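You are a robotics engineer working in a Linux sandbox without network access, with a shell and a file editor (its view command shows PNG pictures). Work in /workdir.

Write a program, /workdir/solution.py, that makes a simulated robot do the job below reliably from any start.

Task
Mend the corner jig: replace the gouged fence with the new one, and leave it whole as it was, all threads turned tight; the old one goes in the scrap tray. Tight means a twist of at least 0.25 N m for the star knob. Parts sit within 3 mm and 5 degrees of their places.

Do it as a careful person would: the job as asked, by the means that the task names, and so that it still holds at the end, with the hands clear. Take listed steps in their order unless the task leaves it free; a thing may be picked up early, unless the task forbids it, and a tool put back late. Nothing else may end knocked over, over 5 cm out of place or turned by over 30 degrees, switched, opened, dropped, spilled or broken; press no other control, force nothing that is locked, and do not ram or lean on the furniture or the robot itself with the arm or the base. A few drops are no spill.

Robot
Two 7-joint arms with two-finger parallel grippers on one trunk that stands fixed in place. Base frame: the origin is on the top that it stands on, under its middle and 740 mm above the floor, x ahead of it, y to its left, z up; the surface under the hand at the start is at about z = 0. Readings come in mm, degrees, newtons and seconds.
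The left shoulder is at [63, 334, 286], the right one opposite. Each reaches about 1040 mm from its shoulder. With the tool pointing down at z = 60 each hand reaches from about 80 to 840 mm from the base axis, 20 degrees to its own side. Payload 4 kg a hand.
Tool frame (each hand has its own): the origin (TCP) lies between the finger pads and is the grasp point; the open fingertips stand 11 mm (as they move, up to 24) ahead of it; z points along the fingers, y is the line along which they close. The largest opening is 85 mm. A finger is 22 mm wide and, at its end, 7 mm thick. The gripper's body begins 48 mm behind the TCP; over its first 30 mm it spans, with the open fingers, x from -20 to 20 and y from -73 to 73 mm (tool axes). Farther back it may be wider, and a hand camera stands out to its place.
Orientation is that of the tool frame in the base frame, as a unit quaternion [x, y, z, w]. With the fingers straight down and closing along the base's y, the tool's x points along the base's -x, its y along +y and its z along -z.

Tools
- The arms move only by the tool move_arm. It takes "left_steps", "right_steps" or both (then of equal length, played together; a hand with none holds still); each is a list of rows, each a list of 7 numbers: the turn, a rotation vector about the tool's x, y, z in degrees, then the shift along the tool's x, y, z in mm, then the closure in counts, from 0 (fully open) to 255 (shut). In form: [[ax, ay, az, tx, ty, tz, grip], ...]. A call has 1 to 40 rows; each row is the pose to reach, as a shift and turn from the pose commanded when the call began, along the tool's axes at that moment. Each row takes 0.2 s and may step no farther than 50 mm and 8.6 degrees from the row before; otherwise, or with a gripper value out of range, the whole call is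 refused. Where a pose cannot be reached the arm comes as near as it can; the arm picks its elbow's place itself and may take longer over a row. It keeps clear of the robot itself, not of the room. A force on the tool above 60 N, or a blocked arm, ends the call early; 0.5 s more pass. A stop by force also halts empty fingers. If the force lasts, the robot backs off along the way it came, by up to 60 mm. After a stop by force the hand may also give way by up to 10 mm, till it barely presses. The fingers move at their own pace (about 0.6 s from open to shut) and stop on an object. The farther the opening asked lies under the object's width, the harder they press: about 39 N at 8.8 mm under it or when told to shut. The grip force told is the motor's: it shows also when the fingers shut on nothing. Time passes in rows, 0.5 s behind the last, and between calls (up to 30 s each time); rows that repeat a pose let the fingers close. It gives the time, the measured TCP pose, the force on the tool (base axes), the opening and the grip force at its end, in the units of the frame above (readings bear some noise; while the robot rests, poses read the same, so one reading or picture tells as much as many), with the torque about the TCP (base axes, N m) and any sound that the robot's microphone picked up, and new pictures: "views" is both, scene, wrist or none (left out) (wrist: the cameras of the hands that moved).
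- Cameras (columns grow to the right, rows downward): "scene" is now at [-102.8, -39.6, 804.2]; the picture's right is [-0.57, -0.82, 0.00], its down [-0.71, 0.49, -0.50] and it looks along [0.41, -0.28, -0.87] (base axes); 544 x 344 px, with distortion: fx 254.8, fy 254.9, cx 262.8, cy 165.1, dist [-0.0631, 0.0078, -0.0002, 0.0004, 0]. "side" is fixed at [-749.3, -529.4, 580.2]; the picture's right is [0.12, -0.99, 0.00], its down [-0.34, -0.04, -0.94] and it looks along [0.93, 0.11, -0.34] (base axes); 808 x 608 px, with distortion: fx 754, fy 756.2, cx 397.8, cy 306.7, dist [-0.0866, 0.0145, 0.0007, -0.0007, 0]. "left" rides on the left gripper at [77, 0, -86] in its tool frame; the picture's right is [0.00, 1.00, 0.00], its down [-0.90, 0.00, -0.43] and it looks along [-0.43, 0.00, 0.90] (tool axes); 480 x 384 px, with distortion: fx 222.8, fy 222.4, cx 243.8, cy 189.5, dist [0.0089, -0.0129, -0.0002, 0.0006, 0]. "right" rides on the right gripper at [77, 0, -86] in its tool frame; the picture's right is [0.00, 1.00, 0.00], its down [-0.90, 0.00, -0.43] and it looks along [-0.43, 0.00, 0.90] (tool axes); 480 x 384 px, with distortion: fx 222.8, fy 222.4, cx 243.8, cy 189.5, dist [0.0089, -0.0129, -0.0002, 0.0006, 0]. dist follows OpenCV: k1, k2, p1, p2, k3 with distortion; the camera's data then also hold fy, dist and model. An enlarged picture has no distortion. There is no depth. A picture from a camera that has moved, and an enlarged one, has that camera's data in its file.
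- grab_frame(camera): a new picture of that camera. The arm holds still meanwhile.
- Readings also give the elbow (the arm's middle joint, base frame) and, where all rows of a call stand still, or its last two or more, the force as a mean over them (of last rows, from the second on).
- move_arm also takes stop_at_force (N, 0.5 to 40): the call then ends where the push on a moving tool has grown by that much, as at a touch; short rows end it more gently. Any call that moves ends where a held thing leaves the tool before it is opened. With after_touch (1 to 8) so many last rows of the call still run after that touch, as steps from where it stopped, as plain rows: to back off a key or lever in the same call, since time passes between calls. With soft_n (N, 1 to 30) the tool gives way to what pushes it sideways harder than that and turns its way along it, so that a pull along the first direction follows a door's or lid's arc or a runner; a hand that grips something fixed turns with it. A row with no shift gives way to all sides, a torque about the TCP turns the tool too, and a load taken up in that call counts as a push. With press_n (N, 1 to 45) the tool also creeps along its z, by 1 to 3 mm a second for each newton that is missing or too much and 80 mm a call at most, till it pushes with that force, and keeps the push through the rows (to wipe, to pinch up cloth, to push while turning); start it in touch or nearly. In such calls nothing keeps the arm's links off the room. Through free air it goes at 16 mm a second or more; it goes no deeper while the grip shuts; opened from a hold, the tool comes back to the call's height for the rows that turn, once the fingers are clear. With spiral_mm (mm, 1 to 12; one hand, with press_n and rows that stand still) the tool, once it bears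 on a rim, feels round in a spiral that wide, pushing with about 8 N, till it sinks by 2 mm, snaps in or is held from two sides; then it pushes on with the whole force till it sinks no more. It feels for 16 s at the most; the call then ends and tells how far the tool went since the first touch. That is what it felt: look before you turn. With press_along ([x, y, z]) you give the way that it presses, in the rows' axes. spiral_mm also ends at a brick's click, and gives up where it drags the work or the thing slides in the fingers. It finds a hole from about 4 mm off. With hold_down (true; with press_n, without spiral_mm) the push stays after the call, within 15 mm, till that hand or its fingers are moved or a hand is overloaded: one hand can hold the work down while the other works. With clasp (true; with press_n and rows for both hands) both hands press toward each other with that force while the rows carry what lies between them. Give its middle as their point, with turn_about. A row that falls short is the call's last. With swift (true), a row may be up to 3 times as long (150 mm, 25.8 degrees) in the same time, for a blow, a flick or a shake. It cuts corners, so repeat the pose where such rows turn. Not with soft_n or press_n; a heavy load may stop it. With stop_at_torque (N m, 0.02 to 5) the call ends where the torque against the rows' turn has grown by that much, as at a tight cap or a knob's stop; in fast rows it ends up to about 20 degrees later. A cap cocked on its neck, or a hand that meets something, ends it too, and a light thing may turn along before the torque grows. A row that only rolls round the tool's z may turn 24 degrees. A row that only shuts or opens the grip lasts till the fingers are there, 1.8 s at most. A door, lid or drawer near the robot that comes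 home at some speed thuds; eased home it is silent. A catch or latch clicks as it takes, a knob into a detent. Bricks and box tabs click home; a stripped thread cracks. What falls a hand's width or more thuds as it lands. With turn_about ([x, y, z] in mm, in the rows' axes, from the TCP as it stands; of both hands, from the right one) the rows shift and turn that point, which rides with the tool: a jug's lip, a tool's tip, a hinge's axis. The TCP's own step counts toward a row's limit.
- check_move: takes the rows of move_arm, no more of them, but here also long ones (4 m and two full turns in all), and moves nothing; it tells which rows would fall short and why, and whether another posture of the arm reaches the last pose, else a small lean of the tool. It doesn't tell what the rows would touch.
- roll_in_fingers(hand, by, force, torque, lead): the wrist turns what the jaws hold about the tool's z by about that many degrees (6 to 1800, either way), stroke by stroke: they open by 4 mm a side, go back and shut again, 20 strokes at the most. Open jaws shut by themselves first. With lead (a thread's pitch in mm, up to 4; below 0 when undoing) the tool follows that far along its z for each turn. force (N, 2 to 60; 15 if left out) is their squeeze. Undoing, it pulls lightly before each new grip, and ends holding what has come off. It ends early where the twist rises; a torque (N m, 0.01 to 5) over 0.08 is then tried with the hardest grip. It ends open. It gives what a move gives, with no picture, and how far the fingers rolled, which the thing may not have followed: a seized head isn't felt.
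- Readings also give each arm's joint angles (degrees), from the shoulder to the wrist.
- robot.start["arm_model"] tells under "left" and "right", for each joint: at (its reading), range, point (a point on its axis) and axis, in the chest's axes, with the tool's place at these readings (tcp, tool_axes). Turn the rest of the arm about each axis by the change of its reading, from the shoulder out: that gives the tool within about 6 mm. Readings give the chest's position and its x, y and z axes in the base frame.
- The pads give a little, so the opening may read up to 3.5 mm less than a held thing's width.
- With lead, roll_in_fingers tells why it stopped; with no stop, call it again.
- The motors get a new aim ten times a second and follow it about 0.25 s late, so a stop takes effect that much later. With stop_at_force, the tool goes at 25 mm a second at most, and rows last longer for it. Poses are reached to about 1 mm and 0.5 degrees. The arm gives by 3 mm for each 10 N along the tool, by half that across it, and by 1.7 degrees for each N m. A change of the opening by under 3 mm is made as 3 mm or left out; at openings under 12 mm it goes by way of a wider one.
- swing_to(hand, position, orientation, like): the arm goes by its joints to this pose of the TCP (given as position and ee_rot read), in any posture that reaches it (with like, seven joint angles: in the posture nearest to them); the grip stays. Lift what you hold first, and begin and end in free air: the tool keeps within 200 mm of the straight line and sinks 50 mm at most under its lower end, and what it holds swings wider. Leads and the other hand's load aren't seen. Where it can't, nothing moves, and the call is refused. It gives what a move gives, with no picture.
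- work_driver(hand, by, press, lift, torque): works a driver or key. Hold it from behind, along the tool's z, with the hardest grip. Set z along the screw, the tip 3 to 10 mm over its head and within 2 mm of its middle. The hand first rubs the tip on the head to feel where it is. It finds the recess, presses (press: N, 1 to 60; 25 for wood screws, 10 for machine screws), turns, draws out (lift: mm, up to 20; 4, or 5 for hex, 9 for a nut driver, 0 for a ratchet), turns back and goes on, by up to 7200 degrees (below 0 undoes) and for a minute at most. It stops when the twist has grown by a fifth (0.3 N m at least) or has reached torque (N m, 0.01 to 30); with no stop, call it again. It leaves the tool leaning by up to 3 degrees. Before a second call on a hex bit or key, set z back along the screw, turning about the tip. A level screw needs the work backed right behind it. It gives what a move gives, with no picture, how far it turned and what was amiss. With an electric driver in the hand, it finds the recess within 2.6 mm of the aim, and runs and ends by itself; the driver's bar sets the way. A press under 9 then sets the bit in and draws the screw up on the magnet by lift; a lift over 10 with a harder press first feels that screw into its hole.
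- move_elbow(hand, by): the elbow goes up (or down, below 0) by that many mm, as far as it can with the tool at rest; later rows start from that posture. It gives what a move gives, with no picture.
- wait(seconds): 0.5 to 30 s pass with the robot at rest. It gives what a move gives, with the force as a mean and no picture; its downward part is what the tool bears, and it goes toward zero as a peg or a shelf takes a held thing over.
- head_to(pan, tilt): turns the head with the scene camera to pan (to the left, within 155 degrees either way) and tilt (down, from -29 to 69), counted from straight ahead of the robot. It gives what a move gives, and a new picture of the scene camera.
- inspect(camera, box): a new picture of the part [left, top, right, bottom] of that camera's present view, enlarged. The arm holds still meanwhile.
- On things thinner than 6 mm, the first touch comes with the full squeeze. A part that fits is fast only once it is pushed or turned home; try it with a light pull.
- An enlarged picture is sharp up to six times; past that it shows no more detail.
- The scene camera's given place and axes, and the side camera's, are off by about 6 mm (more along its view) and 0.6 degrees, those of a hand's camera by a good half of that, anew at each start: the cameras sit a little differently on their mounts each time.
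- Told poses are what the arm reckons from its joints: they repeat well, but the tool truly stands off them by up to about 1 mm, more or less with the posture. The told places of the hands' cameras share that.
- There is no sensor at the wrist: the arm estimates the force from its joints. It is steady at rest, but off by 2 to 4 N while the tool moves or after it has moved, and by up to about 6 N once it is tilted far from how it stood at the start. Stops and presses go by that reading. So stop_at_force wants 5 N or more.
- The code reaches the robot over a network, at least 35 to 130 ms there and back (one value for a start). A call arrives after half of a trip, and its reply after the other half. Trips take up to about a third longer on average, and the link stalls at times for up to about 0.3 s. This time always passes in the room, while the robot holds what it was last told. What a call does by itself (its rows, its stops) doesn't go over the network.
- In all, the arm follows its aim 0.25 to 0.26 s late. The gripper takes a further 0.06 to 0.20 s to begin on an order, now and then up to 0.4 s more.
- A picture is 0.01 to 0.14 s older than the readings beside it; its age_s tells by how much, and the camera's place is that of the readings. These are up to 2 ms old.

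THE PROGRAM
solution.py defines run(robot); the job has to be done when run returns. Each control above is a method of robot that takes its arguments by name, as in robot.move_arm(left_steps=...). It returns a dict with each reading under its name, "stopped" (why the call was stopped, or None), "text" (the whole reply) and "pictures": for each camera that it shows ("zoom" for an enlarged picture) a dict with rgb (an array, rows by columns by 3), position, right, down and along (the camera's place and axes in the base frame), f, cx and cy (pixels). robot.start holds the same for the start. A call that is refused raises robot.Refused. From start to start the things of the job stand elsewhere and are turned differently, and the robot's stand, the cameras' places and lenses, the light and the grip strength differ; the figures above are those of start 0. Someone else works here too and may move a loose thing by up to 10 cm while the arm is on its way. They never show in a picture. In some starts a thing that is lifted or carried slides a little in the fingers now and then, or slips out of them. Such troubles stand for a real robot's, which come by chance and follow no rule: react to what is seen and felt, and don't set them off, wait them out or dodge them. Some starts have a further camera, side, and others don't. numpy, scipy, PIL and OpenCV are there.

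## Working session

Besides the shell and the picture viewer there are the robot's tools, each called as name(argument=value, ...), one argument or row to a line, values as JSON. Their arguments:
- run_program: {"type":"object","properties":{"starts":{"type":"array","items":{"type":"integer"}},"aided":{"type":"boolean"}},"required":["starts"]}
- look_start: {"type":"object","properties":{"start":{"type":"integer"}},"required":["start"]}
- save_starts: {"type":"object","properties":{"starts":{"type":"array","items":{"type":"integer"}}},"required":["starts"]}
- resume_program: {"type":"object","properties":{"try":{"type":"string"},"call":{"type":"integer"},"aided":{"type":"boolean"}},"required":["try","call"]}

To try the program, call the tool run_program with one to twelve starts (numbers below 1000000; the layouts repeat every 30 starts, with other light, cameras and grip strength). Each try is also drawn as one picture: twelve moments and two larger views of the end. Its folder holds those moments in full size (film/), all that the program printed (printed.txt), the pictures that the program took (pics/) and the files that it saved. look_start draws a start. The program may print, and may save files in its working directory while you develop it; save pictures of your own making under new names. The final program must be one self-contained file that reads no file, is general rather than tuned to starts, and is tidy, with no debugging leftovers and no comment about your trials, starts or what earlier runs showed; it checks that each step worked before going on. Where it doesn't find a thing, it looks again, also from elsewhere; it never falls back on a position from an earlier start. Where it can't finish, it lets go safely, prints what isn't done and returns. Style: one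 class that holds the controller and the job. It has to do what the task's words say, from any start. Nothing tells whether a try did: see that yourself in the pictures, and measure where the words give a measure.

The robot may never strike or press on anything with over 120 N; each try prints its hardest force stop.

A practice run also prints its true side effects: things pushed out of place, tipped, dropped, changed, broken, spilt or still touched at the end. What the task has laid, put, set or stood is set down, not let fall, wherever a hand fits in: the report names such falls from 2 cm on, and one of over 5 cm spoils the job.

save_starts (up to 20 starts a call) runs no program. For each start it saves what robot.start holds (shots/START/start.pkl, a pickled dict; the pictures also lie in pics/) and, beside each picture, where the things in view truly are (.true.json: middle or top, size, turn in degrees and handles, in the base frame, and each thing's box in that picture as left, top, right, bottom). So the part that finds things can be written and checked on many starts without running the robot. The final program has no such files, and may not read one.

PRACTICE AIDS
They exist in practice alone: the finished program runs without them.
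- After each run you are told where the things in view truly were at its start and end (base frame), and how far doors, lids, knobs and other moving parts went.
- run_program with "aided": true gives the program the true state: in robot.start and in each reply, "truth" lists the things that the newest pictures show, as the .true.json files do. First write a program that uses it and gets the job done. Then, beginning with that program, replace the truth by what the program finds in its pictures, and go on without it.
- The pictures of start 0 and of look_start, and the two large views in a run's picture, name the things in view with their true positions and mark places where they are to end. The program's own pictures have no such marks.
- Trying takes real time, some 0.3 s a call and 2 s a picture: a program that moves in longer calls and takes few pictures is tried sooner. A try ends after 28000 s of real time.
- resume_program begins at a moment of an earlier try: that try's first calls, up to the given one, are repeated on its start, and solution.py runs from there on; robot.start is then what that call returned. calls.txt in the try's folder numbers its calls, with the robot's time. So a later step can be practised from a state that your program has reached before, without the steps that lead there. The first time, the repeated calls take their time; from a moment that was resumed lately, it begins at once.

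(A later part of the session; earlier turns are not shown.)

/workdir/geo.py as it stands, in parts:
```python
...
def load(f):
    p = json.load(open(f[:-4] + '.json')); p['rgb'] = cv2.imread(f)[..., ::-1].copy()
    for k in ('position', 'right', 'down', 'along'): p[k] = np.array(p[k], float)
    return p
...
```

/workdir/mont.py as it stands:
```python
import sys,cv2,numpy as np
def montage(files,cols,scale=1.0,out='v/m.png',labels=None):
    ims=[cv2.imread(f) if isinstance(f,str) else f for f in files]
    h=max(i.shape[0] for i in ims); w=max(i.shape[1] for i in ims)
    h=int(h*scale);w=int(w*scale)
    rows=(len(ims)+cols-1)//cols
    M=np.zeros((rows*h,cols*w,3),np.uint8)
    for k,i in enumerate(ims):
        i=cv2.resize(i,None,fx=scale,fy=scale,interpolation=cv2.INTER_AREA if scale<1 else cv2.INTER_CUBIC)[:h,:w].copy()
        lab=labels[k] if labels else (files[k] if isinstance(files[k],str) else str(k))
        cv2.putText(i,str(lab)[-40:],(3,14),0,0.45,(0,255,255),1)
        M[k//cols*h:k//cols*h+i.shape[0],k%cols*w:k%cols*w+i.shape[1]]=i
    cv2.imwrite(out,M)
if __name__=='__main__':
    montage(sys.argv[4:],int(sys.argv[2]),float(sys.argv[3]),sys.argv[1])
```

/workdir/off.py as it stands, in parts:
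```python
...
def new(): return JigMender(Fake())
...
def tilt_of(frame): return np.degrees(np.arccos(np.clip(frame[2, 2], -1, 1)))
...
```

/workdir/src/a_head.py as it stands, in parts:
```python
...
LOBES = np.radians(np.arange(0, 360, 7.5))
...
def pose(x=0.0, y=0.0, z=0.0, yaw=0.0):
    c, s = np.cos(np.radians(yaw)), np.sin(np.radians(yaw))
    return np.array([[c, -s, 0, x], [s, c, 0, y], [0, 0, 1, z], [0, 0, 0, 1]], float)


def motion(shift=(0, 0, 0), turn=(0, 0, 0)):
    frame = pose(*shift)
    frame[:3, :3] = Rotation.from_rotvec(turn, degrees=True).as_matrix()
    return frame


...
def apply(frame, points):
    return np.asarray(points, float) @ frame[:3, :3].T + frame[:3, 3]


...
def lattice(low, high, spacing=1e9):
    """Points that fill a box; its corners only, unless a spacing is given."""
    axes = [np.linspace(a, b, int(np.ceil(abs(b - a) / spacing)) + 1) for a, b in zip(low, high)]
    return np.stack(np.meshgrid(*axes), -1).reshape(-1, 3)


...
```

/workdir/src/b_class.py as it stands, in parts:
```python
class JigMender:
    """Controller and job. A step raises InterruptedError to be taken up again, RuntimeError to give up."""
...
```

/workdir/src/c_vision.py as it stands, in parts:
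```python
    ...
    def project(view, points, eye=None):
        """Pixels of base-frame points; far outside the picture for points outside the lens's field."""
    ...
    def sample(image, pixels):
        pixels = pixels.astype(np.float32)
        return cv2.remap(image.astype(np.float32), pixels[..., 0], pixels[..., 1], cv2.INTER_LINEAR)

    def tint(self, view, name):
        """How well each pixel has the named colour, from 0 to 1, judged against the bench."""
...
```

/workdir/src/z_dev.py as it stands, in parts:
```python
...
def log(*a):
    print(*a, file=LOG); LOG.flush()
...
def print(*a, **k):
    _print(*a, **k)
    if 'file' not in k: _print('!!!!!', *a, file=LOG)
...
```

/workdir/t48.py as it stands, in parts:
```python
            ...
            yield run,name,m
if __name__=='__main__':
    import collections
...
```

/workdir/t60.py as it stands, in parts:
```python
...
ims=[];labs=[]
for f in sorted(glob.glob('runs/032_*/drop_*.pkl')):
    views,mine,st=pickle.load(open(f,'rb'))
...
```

View /workdir/v/m.png

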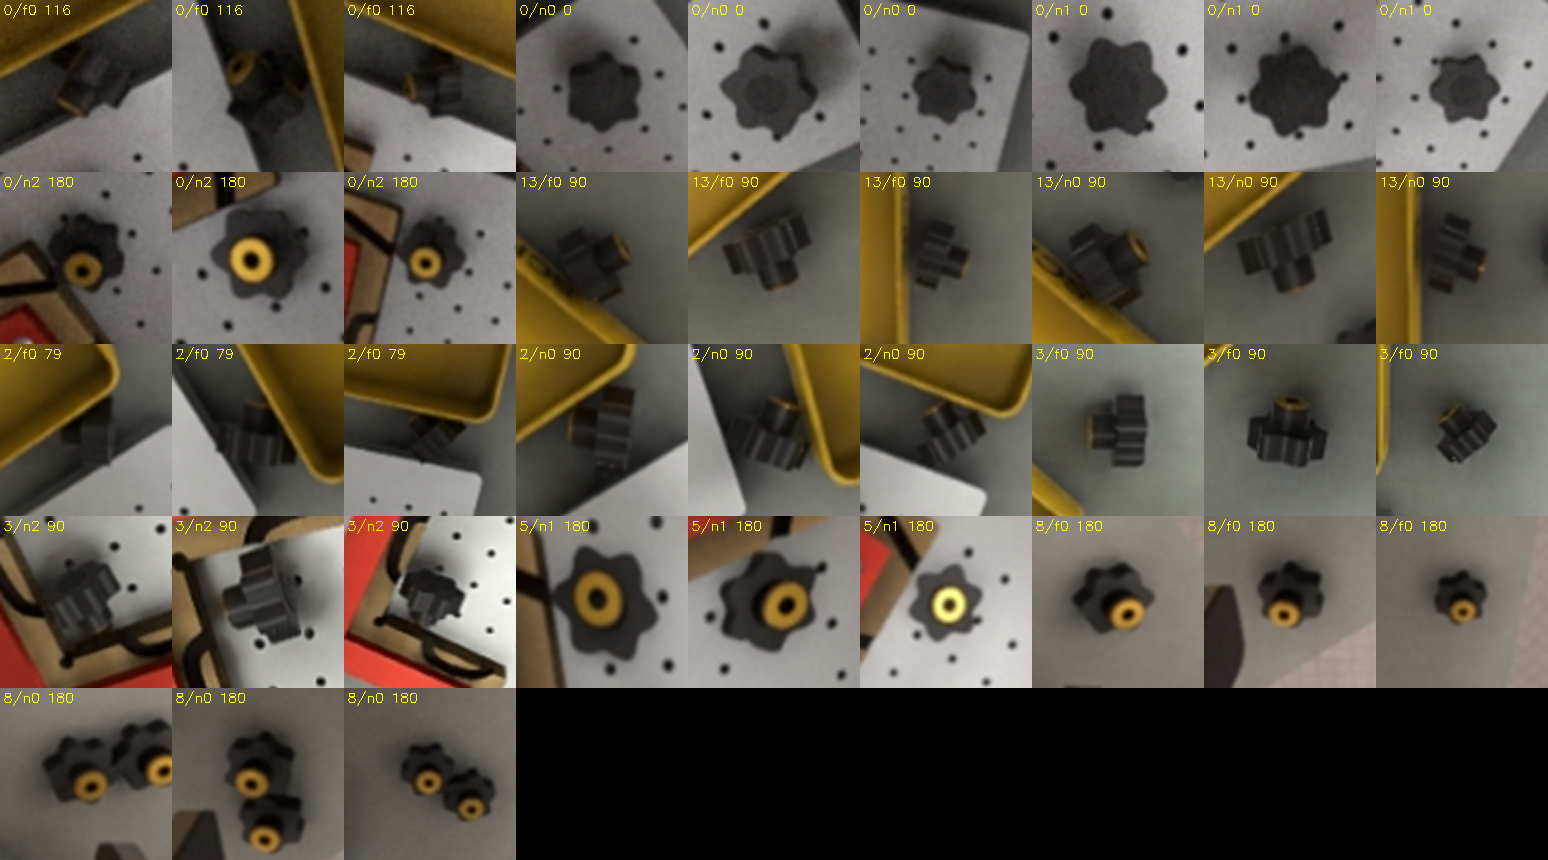

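```bash
cd /workdir && cat > t61.py <<'EOF'
from off import *
RING = np.c_[np.cos(LOBES), np.sin(LOBES), 0 * LOBES][::4]
def drum(radius, low, high, at=(0,0)):
    return np.r_[radius * RING + (*at, low), radius * RING + (*at, high)]
def shapes(boss=8.5, under=16, brass=7.2, core=16, lobe=5):
    spokes=[apply(pose(yaw=y), np.r_[drum(lobe,under,28,(20-lobe,0)), drum(lobe,under,28,(lobe-20,0))]) for y in (0,60,120)]
    return spokes+[drum(core,under,28), drum(boss,0,under)], brass*RING
SH=shapes()
N=64
def prep(view, centre):
    c=JigMender.project(view,centre)
    corner=np.round(c-N/2)
    grid=np.stack(np.meshgrid(np.arange(2*N),np.arange(2*N)),-1)/2+corner
    dark=-np.log(JigMender.sample(view['rgb'].max(2),grid)+4)
    return corner,dark,JigMender.sample(view['clear'],grid)
def render(view,corner,frame,SH=SH):
    mask=np.zeros((2*N,2*N),np.float32)
    for pts in SH[0]:
        px=(JigMender.project(view,apply(frame,pts))-corner)*2*16
        cv2.fillConvexPoly(mask,cv2.convexHull(px.astype(np.int32)),1,shift=4)
    if apply(inv(frame),view['eye'][:3,3])[2]<0:
        px=(JigMender.project(view,apply(frame,SH[1]))-corner)*2*16
        cv2.fillConvexPoly(mask,px.astype(np.int32),0,shift=4)
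    return mask
def score(views,preps,frame,SH=SH,k=9):
    s=0
    for view,(corner,dark,clear) in zip(views,preps):
        mask=render(view,corner,frame,SH)
        t=(mask-cv2.blur(mask,(k,k)))
        s+=(t*dark).sum()/(abs(t).sum()+1e-6)*2
    return s/len(views)
def search(views,centre,rng,SH=SH):
    preps=[prep(v,centre) for v in views]
    starts=[motion(centre,(0,a,0)) for a in (0,180)]+[pose(*centre,y)@motion(turn=(90,0,0)) for y in range(0,360,45)]
    mid=pose(z=-18)
    def climb(best,sizes,k):
        f=lambda T:score(views,preps,T@mid,SH,k)
        sb=f(best)
        for size in sizes:
            d=rng.normal(size=6)*size*(1,1,1,4,4,6)*(rng.random(6)<0.5)
            T=best@motion(d[:3],d[3:]); s=f(T)
            if s>sb: best,sb=T,s
        return sb,best
    res=sorted((climb(T,np.geomspace(6,1.5,120),21) for T in starts),key=lambda r:-r[0])
    res=sorted((climb(T,np.geomspace(3,0.4,250),9) for _,T in res[:4]),key=lambda r:-r[0])
    return [(s,T@mid) for s,T in res],preps
if __name__=='__main__':
    rng=np.random.default_rng(0); ims=[];labs=[]
    for f in sorted(glob.glob('runs/032_*/drop_*.pkl')):
        views,mine,st=pickle.load(open(f,'rb'))
        t0=time.time()
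        res,preps=search(views,np.array(mine[:3])+rng.normal(0,3,3),rng)
        s,T=res[0]
        print(f[9:],mine,'->',apply(T,(0,0,14)).round(1),'tilt %.0f'%tilt_of(T),'az %.0f'%np.degrees(np.arctan2(T[1,2],T[0,2])),[(round(a,2),round(tilt_of(b))) for a,b in res],'%.1fs'%(time.time()-t0),flush=True)
        for v,(corner,dark,clear) in zip(views,preps):
            grid=np.stack(np.meshgrid(np.arange(2*N),np.arange(2*N)),-1)/2+corner
            im=np.uint8(np.clip(JigMender.sample(v['rgb'],grid)[...,::-1]*1.4,0,255)).copy()
            cs,_=cv2.findContours(np.uint8(render(v,corner,T)),cv2.RETR_LIST,cv2.CHAIN_APPROX_NONE)
            for c in cs:
                for p in c[::3,0]: im[p[1],p[0]]=(0,255,0)
            ims.append(im);labs.append(f[14:-4].replace('drop_','')+' %d'%mine[4])
    montage(ims,9,1.4,'v/m.png',labs)
EOF
python3 t61.py
```

```text
start0/drop_f0.pkl (466.0, -473.0, 26.0, -22.0, 116) -> [ 471.  -476.9   31.9] tilt 63 az 130 [(np.float32(0.32), 63), (np.float32(0.32), 132), (np.float32(0.32), 66), (np.float32(0.3), 79)] 1.9s
start0/drop_n0.pkl (389.0, -471.0, 31.0, 38.0, 0) -> [ 388.3 -470.7   27.7] tilt 2 az 128 [(np.float32(0.5), 2), (np.float32(0.43), 31), (np.float32(0.42), 53), (np.float32(0.33), 133)] 2.1s
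start0/drop_n1.pkl (378.0, -452.0, 31.0, 80.0, 0) -> [ 377.4 -452.4   28. ] tilt 3 az -34 [(np.float32(0.51), 3), (np.float32(0.5), 1), (np.float32(0.5), 5), (np.float32(0.46), 14)] 2.7s
start0/drop_n2.pkl (413.0, -427.0, 31.0, 54.0, 180) -> [ 413.9 -426.5   29.8] tilt 173 az 130 [(np.float32(0.41), 173), (np.float32(0.4), 174), (np.float32(0.38), 12), (np.float32(0.34), 32)] 2.7s
start13/drop_f0.pkl (530.0, -704.0, 17.0, 119.0, 90) -> [ 534.3 -696.4   16.4] tilt 59 az -60 [(np.float32(0.28), 59), (np.float32(0.28), 62), (np.float32(0.28), 59), (np.float32(0.23), 44)] 2.2s
start13/drop_n0.pkl (530.0, -704.0, 17.0, 119.0, 90) -> [ 542.8 -696.5   13.8] tilt 55 az -154 [(np.float32(0.25), 55), (np.float32(0.24), 67), (np.float32(0.23), 57), (np.float32(0.22), 22)] 2.3s
start2/drop_f0.pkl (431.0, -521.0, 17.0, -81.0, 79) -> [ 427.7 -519.6   25.1] tilt 111 az -45 [(np.float32(0.44), 111), (np.float32(0.42), 111), (np.float32(0.42), 66), (np.float32(0.29), 75)] 2.4s
start2/drop_n0.pkl (429.0, -524.0, 17.0, -84.0, 90) -> [ 426.7 -520.3   20.6] tilt 37 az -134 [(np.float32(0.29), 37), (np.float32(0.29), 38), (np.float32(0.27), 52), (np.float32(0.27), 36)] 2.3s
start3/drop_f0.pkl (405.0, -613.0, 17.0, 89.0, 90) -> [ 407.9 -612.    16.1] tilt 90 az 178 [(np.float32(0.39), 90), (np.float32(0.38), 90), (np.float32(0.37), 91), (np.float32(0.35), 90)] 2.1s
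start3/drop_n0.pkl (333.0, -399.0, 31.0, 46.0, 0) -> [ 333.5 -398.7   27. ] tilt 2 az -2 [(np.float32(0.56), 2), (np.float32(0.54), 7), (np.float32(0.48), 36), (np.float32(0.48), 33)] 2.0s
start3/drop_n1.pkl (355.0, -427.0, 31.0, 63.0, 0) -> [ 355.7 -426.9   29.5] tilt 3 az -46 [(np.float32(0.6), 3), (np.float32(0.59), 5), (np.float32(0.55), 10), (np.float32(0.54), 13)] 2.0s
start3/drop_n2.pkl (344.0, -362.0, 34.0, 52.0, 90) -> [ 342.6 -360.2   32.5] tilt 89 az -39 [(np.float32(0.46), 89), (np.float32(0.35), 125), (np.float32(0.34), 123), (np.float32(0.34), 81)] 2.0s
start5/drop_f0.pkl (468.0, -673.0, 14.0, 13.0, 0) -> [ 469.4 -672.3   12. ] tilt 6 az -162 [(np.float32(0.18), 6), (np.float32(0.18), 7), (np.float32(0.18), 7), (np.float32(0.17), 25)] 2.0s
start5/drop_n0.pkl (468.0, -673.0, 14.0, 13.0, 0) -> [ 468.6 -673.2   10.5] tilt 5 az 162 [(np.float32(0.2), 5), (np.float32(0.2), 10), (np.float32(0.19), 15), (np.float32(0.19), 29)] 2.0s
start5/drop_n1.pkl (442.0, -458.0, 31.0, 33.0, 180) -> [ 441.6 -457.9   16.1] tilt 2 az -172 [(np.float32(0.47), 2), (np.float32(0.45), 174), (np.float32(0.35), 43), (np.float32(0.34), 41)] 2.0s
start8/drop_f0.pkl (366.0, -655.0, 14.0, -170.0, 180) -> [ 365.9 -654.1   13.4] tilt 168 az 147 [(np.float32(0.46), 168), (np.float32(0.46), 169), (np.float32(0.36), 103), (np.float32(0.36), 103)] 2.0s
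start8/drop_n0.pkl (400.0, -647.0, 14.0, 55.0, 180) -> [ 402.2 -647.2   15.6] tilt 170 az 148 [(np.float32(0.35), 170), (np.float32(0.26), 92), (np.float32(0.25), 55), (np.float32(0.25), 61)] 2.0s
```

View /workdir/v/m.png

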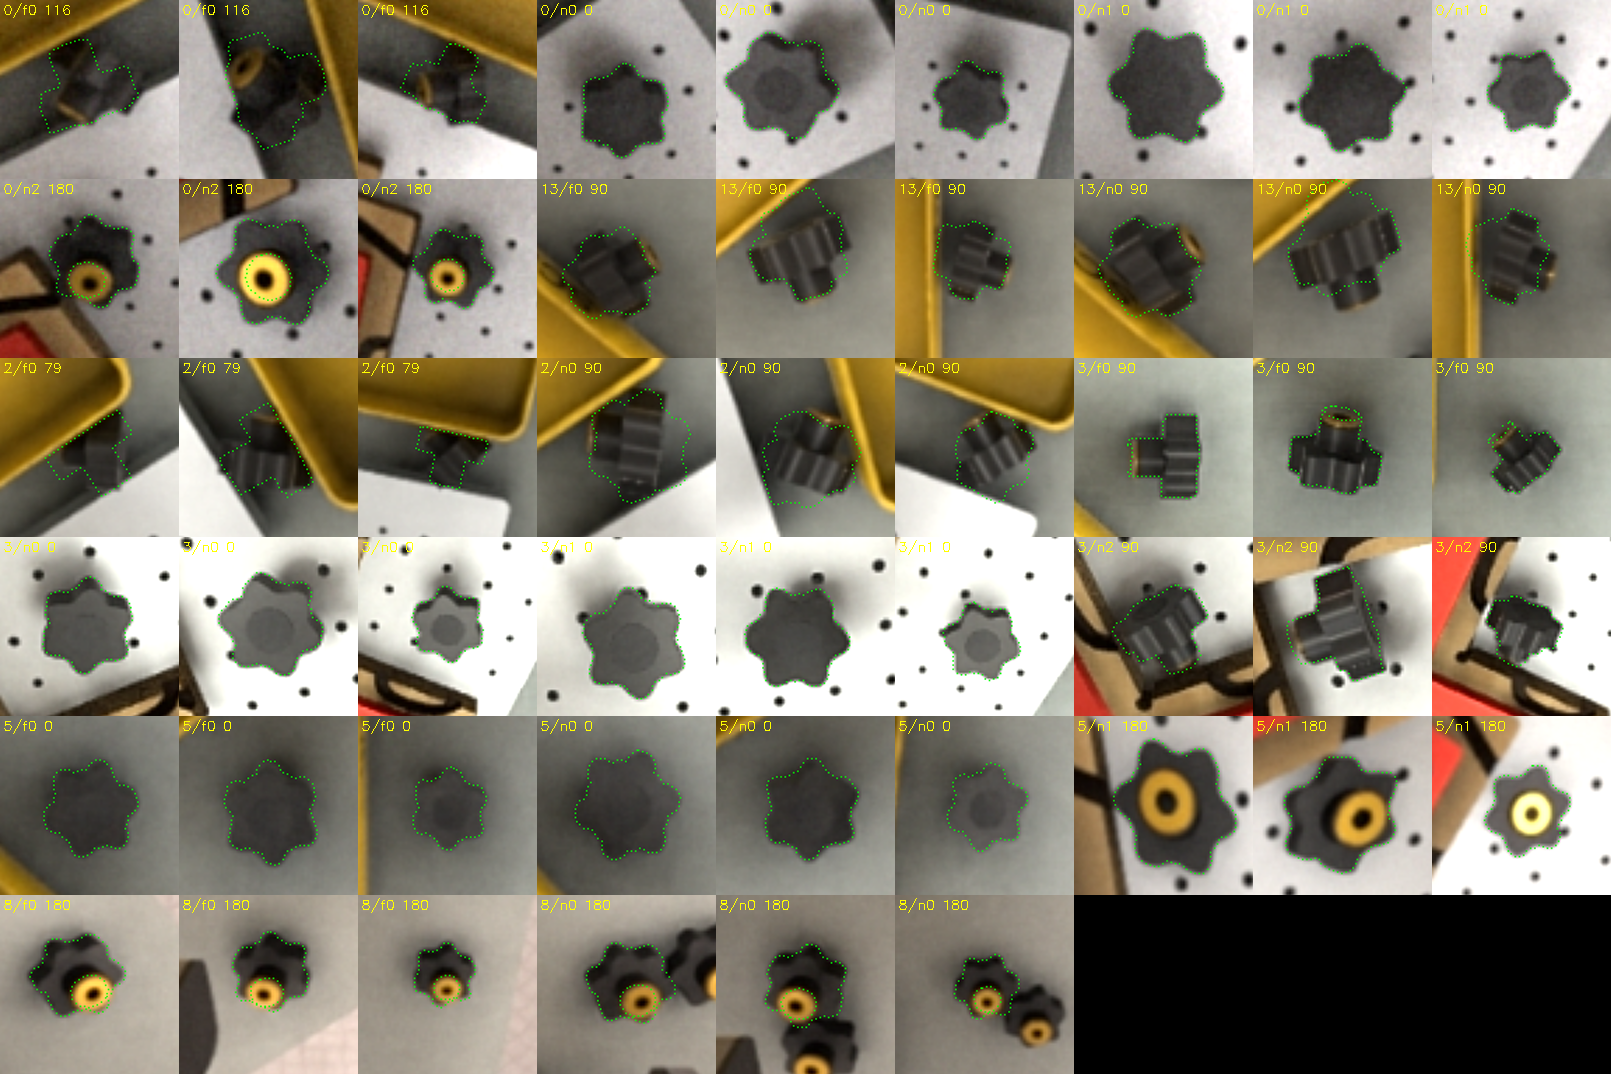

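```bash
cd /workdir && grep -n "spot\|confirm\|RESULT\|pick failed\|=====" runs/032_start5/log.txt | sed -n 1,40p | cut -c1-200; echo; grep -h "confirm.*knob" runs/02[78]_start*/log.txt | awk '{for(i=1;i<=NF;i++) if($i=="share") print $(i+1)}' | sort -n | head -40 | tr '\n' ' '; grep -c "knob was not where\|knob has been moved" runs/02[78]_start*/printed.txt | grep -v ":0"
```

```text
18:   spot clamp bar centre [ 390.7  -405.43   40.  ] [-45.   0.] share 0.72 
19:   confirm clamp bar centre [ 391.47 -403.99   40.  ] [-45.32   0.  ] share 0.53 
20:   spot tray centre [ 609.  -613.    17.5] [-45.   0.] share 0.96 
21:   confirm tray centre [ 612.42 -611.13   17.5 ] [-45.16   0.  ] share 1.00 
22:   spot new fence centre [ 231.76 -114.05    9.  ] [-100.    0.] share 0.86 
23:   confirm new fence centre [ 231.8  -111.67    9.  ] [-102.15    0.  ] share 0.84 
38:   confirm far knob centre [ 468.51 -414.31   59.  ] [-45.15   0.  ] share 0.96 
42:   confirm far knob centre [ 469.97 -414.09   59.  ] [-45.37   0.  ] share 0.92 
186:===== dropped
196:!!!!! RESULT far knob 0 (468.0, -673.0, 14.0, 13.0, 0) plate [ 228. -125.   14.] call 139
197:   spot far knob centre [ 288. -340.   14.] [-0.  0.] share 0.78 
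198:   spot far knob centre [ 291. -343.   18.] [-0.  0.] share 0.77 
199:   spot far knob centre [ 474. -676.   31.] [-0.  0.] share 0.61 
200:   spot far knob centre [ 477. -676.   49.] [-0.  0.] share 0.60 
201:   spot far knob centre [ 480. -676.   59.] [-0.  0.] share 0.57 
202:   spot far knob centre [ 480. -679.   66.] [-0.  0.] share 0.55 
203:   confirm far knob centre [ 287.66 -339.24   18.  ] [16.95  0.  ] share 0.81 
208:   confirm far knob centre [ 288.27 -340.87   18.  ] [74.17  0.  ] share 0.21 
209:!!!!! pick failed the far knob was not where it had been
214:   confirm near knob centre [ 312.46 -382.36   59.  ] [-44.47   0.  ] share 0.98 
218:   confirm near knob centre [ 313.48 -381.89   59.  ] [-44.18   0.  ] share 0.83 
357:===== dropped
367:!!!!! RESULT near knob 0 (468.0, -673.0, 14.0, 13.0, 0) plate [ 227. -127.   14.] call 258
368:   spot near knob centre [ 471. -673.   14.] [-0.  0.] share 0.68 
369:   spot near knob centre [ 474. -670.   18.] [-0.  0.] share 0.68 
370:   spot near knob centre [ 474. -670.   31.] [-0.  0.] share 0.67 
371:   spot near knob centre [ 480. -667.   49.] [-0.  0.] share 0.61 
372:   spot near knob centre [ 480. -667.   59.] [-0.  0.] share 0.57 
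373:   spot near knob centre [ 483. -664.   66.] [-0.  0.] share 0.52 
374:   confirm near knob centre [ 467.79 -672.87   14.  ] [12.83  0.  ] share 0.86 
378:   confirm near knob centre [ 468.02 -672.91   14.  ] [12.83  0.  ] share 0.98 
382:   confirm near knob centre [ 469.01 -673.97   14.  ] [13.04  0.  ] share 0.79 
397:===== dropped
406:!!!!! RESULT near knob 1 (442.0, -458.0, 31.0, 33.0, 180) plate [58.  7. 31.] call 279

0.00 0.00 0.17 0.17 0.35 0.79 0.79 0.79 0.81 0.81 0.81 0.81 0.81 0.83 0.83 0.83 0.83 0.83 0.83 0.83 0.83 0.83 0.83 0.84 0.85 0.85 0.85 0.85 0.85 0.85 0.85 0.85 0.85 0.85 0.85 0.85 0.85 0.85 0.85 0.85 runs/027_start12/printed.txt:1
runs/027_start27/printed.txt:1
runs/027_start6/printed.txt:1
runs/028_start0/printed.txt:1
runs/028_start7/printed.txt:1
```

```bash
cd /workdir && cat > t62.py <<'EOF'
from off import *
RING = np.c_[np.cos(LOBES), np.sin(LOBES), 0 * LOBES][::4]
def drum(radius, low, high, at=(0,0)):
    return np.r_[radius * RING + (*at, low), radius * RING + (*at, high)]
def shapes(boss=8.5, under=15, brass=7.2, core=16, lobe=5):
    spokes=[apply(pose(yaw=y), np.r_[drum(lobe,under,28,(20-lobe,0)), drum(lobe,under,28,(lobe-20,0))]) for y in (0,60,120)]
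    return spokes+[drum(core,under,28), drum(boss,0,under)], brass*RING
SH=shapes()
N=64
EPS=0.02
def prep(view, centre, blur=1.6):
    c=JigMender.project(view,centre)
    corner=np.round(c-N)
    grid=np.stack(np.meshgrid(np.arange(4*N),np.arange(4*N)),-1)/2+corner
    light=cv2.GaussianBlur(np.log(JigMender.sample(view['rgb'].max(2),grid)+4),(0,0),blur)
    gy,gx=np.gradient(light)
    w=JigMender.sample(view['clear'],grid)/np.sqrt(gx*gx+gy*gy+EPS**2)
    return corner,(np.gradient(gx*w,axis=1)+np.gradient(gy*w,axis=0)).astype(np.float32)
def render(view,corner,frame,SH=SH):
    mask=np.zeros((4*N,4*N),np.uint8)
    for pts in SH[0]:
        px=(JigMender.project(view,apply(frame,pts))-corner)*2*16
        cv2.fillConvexPoly(mask,cv2.convexHull(px.astype(np.int32)),1,shift=4)
    if apply(inv(frame),view['eye'][:3,3])[2]<0:
        px=(JigMender.project(view,apply(frame,SH[1]))-corner)*2*16
        cv2.fillConvexPoly(mask,px.astype(np.int32),0,shift=4)
    return mask
def length(mask):
    return sum(cv2.arcLength(c,True) for c in cv2.findContours(mask,cv2.RETR_LIST,cv2.CHAIN_APPROX_SIMPLE)[0])+1
def score(views,preps,frame,SH=SH):
    s=0
    for view,(corner,div) in zip(views,preps):
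        mask=render(view,corner,frame,SH)
        s+=div[mask>0].sum()/length(mask)
    return s/len(views)
mid=pose(z=-18)
def climb(views,preps,best,sizes,rng,SH=SH):
    f=lambda T:score(views,preps,T@mid,SH)
    sb=f(best)
    for size in sizes:
        d=rng.normal(size=6)*size*(1,1,1,4,4,6)*(rng.random(6)<0.5)
        T=best@motion(d[:3],d[3:]); s=f(T)
        if s>sb: best,sb=T,s
    return sb,best
def search(views,centre,rng,SH=SH):
    preps=[prep(v,centre) for v in views]
    turns=[motion(turn=(0,a,0))@pose(yaw=y) for a in (0,180) for y in range(0,60,15)]
    turns+=[pose(yaw=y)@motion(turn=(90,0,0)) for y in range(0,360,15)]
    turns+=[pose(yaw=y)@motion(turn=(a,0,0))@pose(yaw=s) for y in range(0,360,20) for a in (65,115) for s in (0,30)]
    spots=lattice((centre[0]-24,centre[1]-24,12),(centre[0]+24,centre[1]+24,70),1.5)
    shifts=[((JigMender.project(v,spots)-JigMender.project(v,centre))*2+2*N).reshape(33,-1,2) for v in views]
    res=[]
    for turn in turns:
        total=0
        for v,(corner,div),sh in zip(views,preps,shifts):
            mask=render(v,corner,pose(*centre)@turn@mid,SH)
            total=total+JigMender.sample(cv2.filter2D(div,-1,mask.astype(np.float32)/length(mask),borderType=cv2.BORDER_CONSTANT),sh)
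        res.append((total.max()/len(views),pose(*spots[total.argmax()])@turn))
    res.sort(key=lambda r:-r[0])
    first=res[0][0]
    res=sorted((climb(views,preps,T,np.geomspace(1.5,0.3,150),rng,SH) for _,T in res[:5]),key=lambda r:-r[0])
    return [(s,T@mid) for s,T in res],preps,first
if __name__=='__main__':
    rng=np.random.default_rng(0); ims=[];labs=[]; out={}
    for f in sorted(glob.glob('runs/032_*/drop_*.pkl')):
        views,mine,st=pickle.load(open(f,'rb'))
        t0=time.time()
        res,preps,first=search(views,np.array(mine[:3])+rng.normal(0,6,3),rng)
        s,T=res[0]; out[f]=T
        print(f[9:],mine,'->',apply(T,(0,0,14)).round(1),'tilt %.0f'%tilt_of(T),'az %.0f'%np.degrees(np.arctan2(T[1,2],T[0,2])),'%.2f'%first,[('%.2f'%a,round(tilt_of(b))) for a,b in res],'%.1fs'%(time.time()-t0),flush=True)
        for v,(corner,div) in zip(views,preps):
            grid=np.stack(np.meshgrid(np.arange(4*N),np.arange(4*N)),-1)/2+corner
            im=np.uint8(np.clip(JigMender.sample(v['rgb'],grid)[...,::-1]*1.4,0,255)).copy()
            cs,_=cv2.findContours(np.uint8(render(v,corner,T)),cv2.RETR_LIST,cv2.CHAIN_APPROX_NONE)
            for c in cs:
                for p in c[::3,0]: im[p[1],p[0]]=(0,255,0)
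            ims.append(im[N:3*N,N:3*N]);labs.append(f[14:-4].replace('drop_','')+' %d'%mine[4])
    montage(ims,9,1.4,'v/m.png',labs); pickle.dump(out,open('v/knobfits.pkl','wb'))
EOF
python3 t62.py
```

```text
start0/drop_f0.pkl (466.0, -473.0, 26.0, -22.0, 116) -> [ 470.1 -475.7   27.1] tilt 62 az 127 0.59 [('0.61', 62), ('0.60', 62), ('0.58', 63), ('0.57', 54), ('0.55', 60)] 3.7s
start0/drop_n0.pkl (389.0, -471.0, 31.0, 38.0, 0) -> [ 388.8 -470.4   26.2] tilt 6 az 150 0.84 [('0.90', 6), ('0.90', 5), ('0.86', 53), ('0.86', 50), ('0.83', 58)] 3.2s
start0/drop_n1.pkl (378.0, -452.0, 31.0, 80.0, 0) -> [ 377.7 -452.9   28.5] tilt 6 az 115 0.86 [('0.88', 6), ('0.87', 4), ('0.82', 42), ('0.81', 45), ('0.67', 60)] 3.2s
start0/drop_n2.pkl (413.0, -427.0, 31.0, 54.0, 180) -> [ 413.3 -426.1   29.2] tilt 177 az 101 0.71 [('0.79', 177), ('0.78', 179), ('0.72', 55), ('0.71', 4), ('0.71', 51)] 3.0s
start13/drop_f0.pkl (530.0, -704.0, 17.0, 119.0, 90) -> [ 534.8 -698.2   21.4] tilt 57 az -58 0.71 [('0.76', 57), ('0.76', 60), ('0.74', 66), ('0.73', 68), ('0.72', 49)] 2.7s
start13/drop_n0.pkl (530.0, -704.0, 17.0, 119.0, 90) -> [ 539.6 -699.5   25.9] tilt 52 az -165 0.65 [('0.68', 52), ('0.67', 4), ('0.66', 60), ('0.66', 65), ('0.64', 63)] 3.1s
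start2/drop_f0.pkl (431.0, -521.0, 17.0, -81.0, 79) -> [ 432.1 -514.8   24. ] tilt 60 az 134 0.63 [('0.64', 60), ('0.64', 64), ('0.63', 63), ('0.60', 64), ('0.53', 88)] 3.4s
start2/drop_n0.pkl (429.0, -524.0, 17.0, -84.0, 90) -> [ 418.9 -521.2   22.7] tilt 52 az 5 0.57 [('0.61', 52), ('0.59', 37), ('0.59', 53), ('0.58', 62), ('0.57', 47)] 3.1s
start3/drop_f0.pkl (405.0, -613.0, 17.0, 89.0, 90) -> [ 405.1 -610.8   13.5] tilt 90 az 180 0.70 [('0.74', 90), ('0.70', 63), ('0.67', 66), ('0.66', 65), ('0.62', 67)] 3.1s
start3/drop_n0.pkl (333.0, -399.0, 31.0, 46.0, 0) -> [ 334.9 -399.3   30.6] tilt 1 az 51 0.88 [('0.89', 1), ('0.85', 48), ('0.85', 34), ('0.82', 42), ('0.82', 51)] 2.9s
start3/drop_n1.pkl (355.0, -427.0, 31.0, 63.0, 0) -> [ 354.5 -427.7   27. ] tilt 4 az 22 0.84 [('0.88', 4), ('0.87', 2), ('0.83', 29), ('0.83', 43), ('0.72', 55)] 3.1s
start3/drop_n2.pkl (344.0, -362.0, 34.0, 52.0, 90) -> [ 343.8 -361.4   32.8] tilt 90 az -38 0.57 [('0.62', 90), ('0.62', 61), ('0.62', 64), ('0.59', 88), ('0.59', 55)] 3.3s
start5/drop_f0.pkl (468.0, -673.0, 14.0, 13.0, 0) -> [ 471.3 -672.7   11. ] tilt 17 az -164 0.70 [('0.73', 17), ('0.72', 47), ('0.71', 8), ('0.70', 40), ('0.65', 64)] 3.1s
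start5/drop_n0.pkl (468.0, -673.0, 14.0, 13.0, 0) -> [ 469.5 -673.4   12.6] tilt 6 az 168 0.72 [('0.76', 6), ('0.75', 42), ('0.75', 38), ('0.74', 34), ('0.69', 52)] 3.1s
start5/drop_n1.pkl (442.0, -458.0, 31.0, 33.0, 180) -> [ 441.3 -458.6   28.4] tilt 178 az -39 0.85 [('0.88', 178), ('0.87', 180), ('0.87', 7), ('0.81', 44), ('0.71', 56)] 3.1s
start8/drop_f0.pkl (366.0, -655.0, 14.0, -170.0, 180) -> [ 368.3 -655.    17.3] tilt 176 az 161 0.69 [('0.77', 176), ('0.76', 10), ('0.75', 64), ('0.75', 1), ('0.71', 54)] 3.1s
start8/drop_n0.pkl (400.0, -647.0, 14.0, 55.0, 180) -> [ 384.4 -659.5   22.7] tilt 101 az -75 0.63 [('0.70', 101), ('0.70', 104), ('0.64', 75), ('0.60', 65), ('0.60', 90)] 3.0s
```

View /workdir/v/m.png

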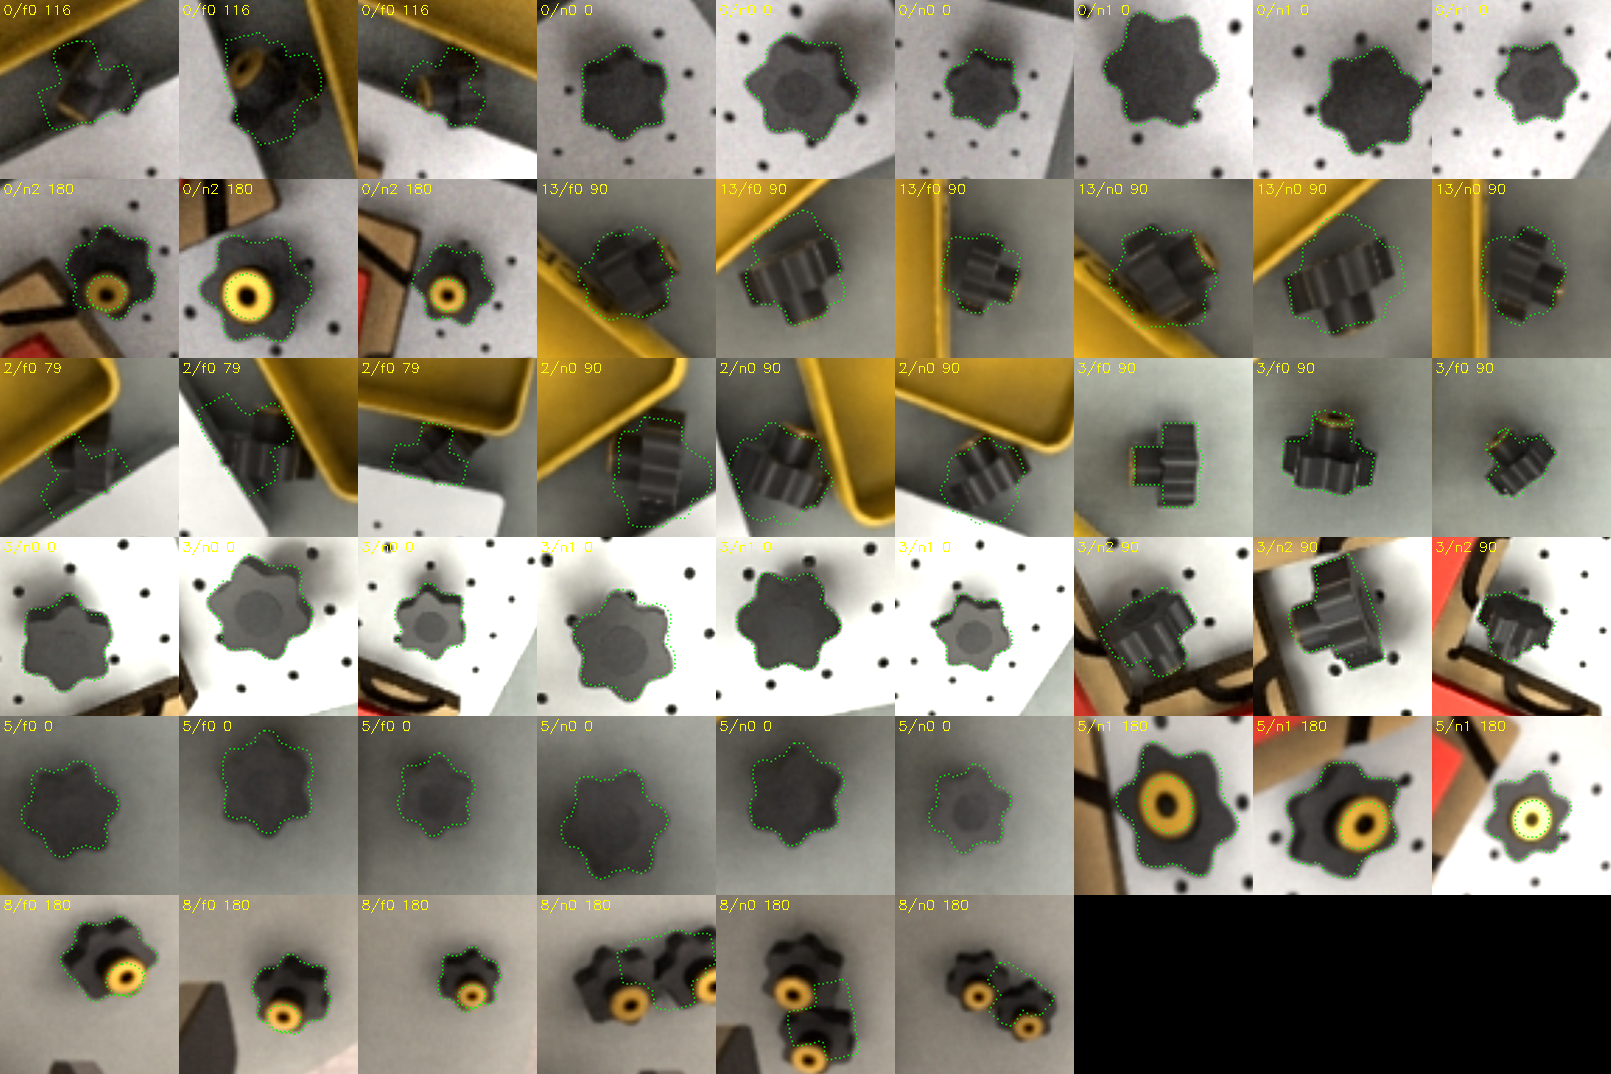

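```bash
cd /workdir && cat > t63.py <<'EOF'
from off import *
ims=[];labs=[]
for f in sorted(glob.glob('runs/032_*/drop_*.pkl')):
    views,mine,st=pickle.load(open(f,'rb'))
    if f[14:-4] not in ('0/drop_f0','13/drop_f0','2/drop_f0','2/drop_n0','5/drop_f0','3/drop_n2','8/drop_f0'): continue
    m=new(); m.__dict__.update(st)
    for v in views:
        u,w=m.project(v,np.array(mine[:3]))
        red=cv2.GaussianBlur(v['chroma'][...,0]-m.bench_tone[0],(0,0),0.7)
        for im in (v['rgb'][...,::-1]*1.4, np.dstack([128+red*900]*3), np.dstack([255*m.tint(v,'black')]*3)):
            ims.append(cv2.getRectSubPix(np.uint8(np.clip(im,0,255)),(72,72),(float(u),float(w))));labs.append(f[14:-4].replace('drop_',''))
montage(ims,9,2.2,'v/m.png',labs)
EOF
python3 t63.py
```

```text
(no output)
```

View /workdir/v/m.png

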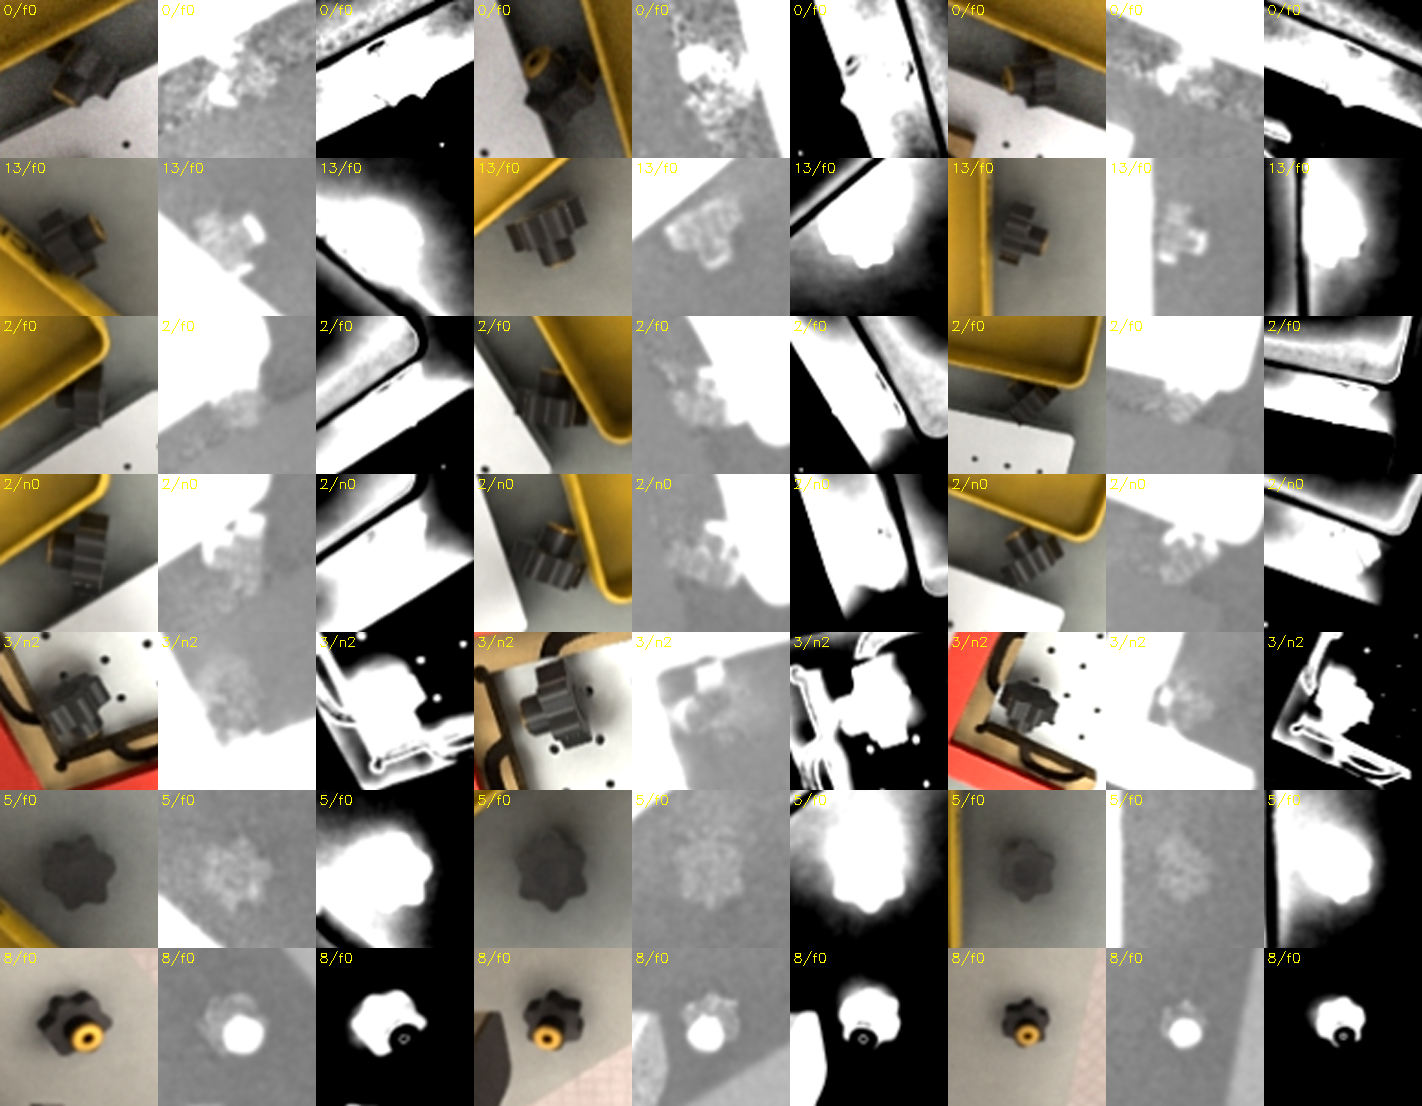

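```bash
cd /workdir && python3 - <<'EOF'
s=open('t62.py').read()
s=s.replace("""    light=cv2.GaussianBlur(np.log(JigMender.sample(view['rgb'].max(2),grid)+4),(0,0),blur)
""","""    light=np.log(JigMender.sample(view['rgb'].max(2),grid)+4)
    light=cv2.GaussianBlur(light,(0,0),blur)-cv2.GaussianBlur(light,(0,0),BIG)
""").replace("EPS=0.02","EPS=float(sys.argv[1]); BIG=float(sys.argv[2])").replace("blur=1.6","blur=1.2")
open('t62.py','w').write(s)
EOF
python3 t62.py 0.01 4 | cut -c1-170
```

```text
start0/drop_f0.pkl (466.0, -473.0, 26.0, -22.0, 116) -> [ 482.4 -465.6   30.1] tilt 65 az 131 0.32 [('0.40', 65), ('0.38', 94), ('0.37', 66), ('0.31', 115), ('0.26', 65)]
start0/drop_n0.pkl (389.0, -471.0, 31.0, 38.0, 0) -> [ 388.6 -470.5   27.9] tilt 1 az 149 0.55 [('0.88', 1), ('0.86', 8), ('0.71', 174), ('0.71', 173), ('0.63', 49)] 3.3s
start0/drop_n1.pkl (378.0, -452.0, 31.0, 80.0, 0) -> [ 378.3 -452.2   29.4] tilt 4 az -146 0.69 [('0.83', 4), ('0.66', 177), ('0.28', 57), ('0.25', 89), ('0.24', 90)] 3.2
start0/drop_n2.pkl (413.0, -427.0, 31.0, 54.0, 180) -> [ 413.2 -426.1   29. ] tilt 176 az 105 0.41 [('0.67', 176), ('0.54', 49), ('0.53', 36), ('0.36', 86), ('0.30', 65)]
start13/drop_f0.pkl (530.0, -704.0, 17.0, 119.0, 90) -> [ 534.8 -697.2   20.1] tilt 60 az -58 0.38 [('0.50', 60), ('0.45', 60), ('0.44', 69), ('0.36', 95), ('0.34', 88)] 
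start13/drop_n0.pkl (530.0, -704.0, 17.0, 119.0, 90) -> [ 533.1 -701.7   10.7] tilt 68 az 32 0.42 [('0.46', 68), ('0.38', 88), ('0.35', 90), ('0.33', 68), ('0.30', 90)] 3
start2/drop_f0.pkl (431.0, -521.0, 17.0, -81.0, 79) -> [ 426.8 -519.7   24. ] tilt 66 az 134 0.40 [('0.48', 66), ('0.48', 65), ('0.39', 111), ('0.34', 118), ('0.26', 81)]
start2/drop_n0.pkl (429.0, -524.0, 17.0, -84.0, 90) -> [ 438.8 -526.4   20.8] tilt 87 az -45 0.33 [('0.37', 87), ('0.35', 86), ('0.34', 68), ('0.33', 87), ('0.23', 64)] 3
start3/drop_f0.pkl (405.0, -613.0, 17.0, 89.0, 90) -> [ 406.8 -612.    15.7] tilt 87 az -179 0.52 [('0.54', 87), ('0.46', 90), ('0.33', 60), ('0.33', 74), ('0.23', 115)] 
start3/drop_n0.pkl (333.0, -399.0, 31.0, 46.0, 0) -> [ 334.8 -399.1   29.8] tilt 1 az 170 0.80 [('0.87', 1), ('0.71', 175), ('0.66', 45), ('0.61', 57), ('0.34', 54)] 3.1s
start3/drop_n1.pkl (355.0, -427.0, 31.0, 63.0, 0) -> [ 356.6 -427.4   30.5] tilt 5 az 142 0.53 [('0.79', 5), ('0.67', 179), ('0.39', 64), ('0.38', 65), ('0.18', 64)] 3.2s
start3/drop_n2.pkl (344.0, -362.0, 34.0, 52.0, 90) -> [ 342.6 -360.3   33. ] tilt 89 az -38 0.33 [('0.56', 89), ('0.36', 63), ('0.35', 117), ('0.35', 116), ('0.29', 8)] 3
start5/drop_f0.pkl (468.0, -673.0, 14.0, 13.0, 0) -> [ 468.  -673.6   13.7] tilt 4 az 82 0.57 [('0.65', 4), ('0.52', 44), ('0.49', 174), ('0.41', 50), ('0.30', 65)] 3.4s
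start5/drop_n0.pkl (468.0, -673.0, 14.0, 13.0, 0) -> [ 467.5 -672.8   10.9] tilt 3 az -42 0.63 [('0.68', 3), ('0.52', 179), ('0.38', 51), ('0.26', 91), ('0.20', 64)] 3.3s
start5/drop_n1.pkl (442.0, -458.0, 31.0, 33.0, 180) -> [ 441.4 -457.9   15.8] tilt 2 az -117 0.66 [('0.85', 2), ('0.72', 178), ('0.51', 53), ('0.33', 66), ('0.30', 67)] 3
start8/drop_f0.pkl (366.0, -655.0, 14.0, -170.0, 180) -> [ 367.8 -655.    16.3] tilt 173 az 152 0.47 [('0.77', 173), ('0.61', 71), ('0.61', 53), ('0.60', 72), ('0.45', 59
start8/drop_n0.pkl (400.0, -647.0, 14.0, 55.0, 180) -> [ 401.7 -646.9   15.6] tilt 173 az 147 0.46 [('0.64', 173), ('0.58', 60), ('0.57', 62), ('0.56', 56), ('0.36', 93)]
```

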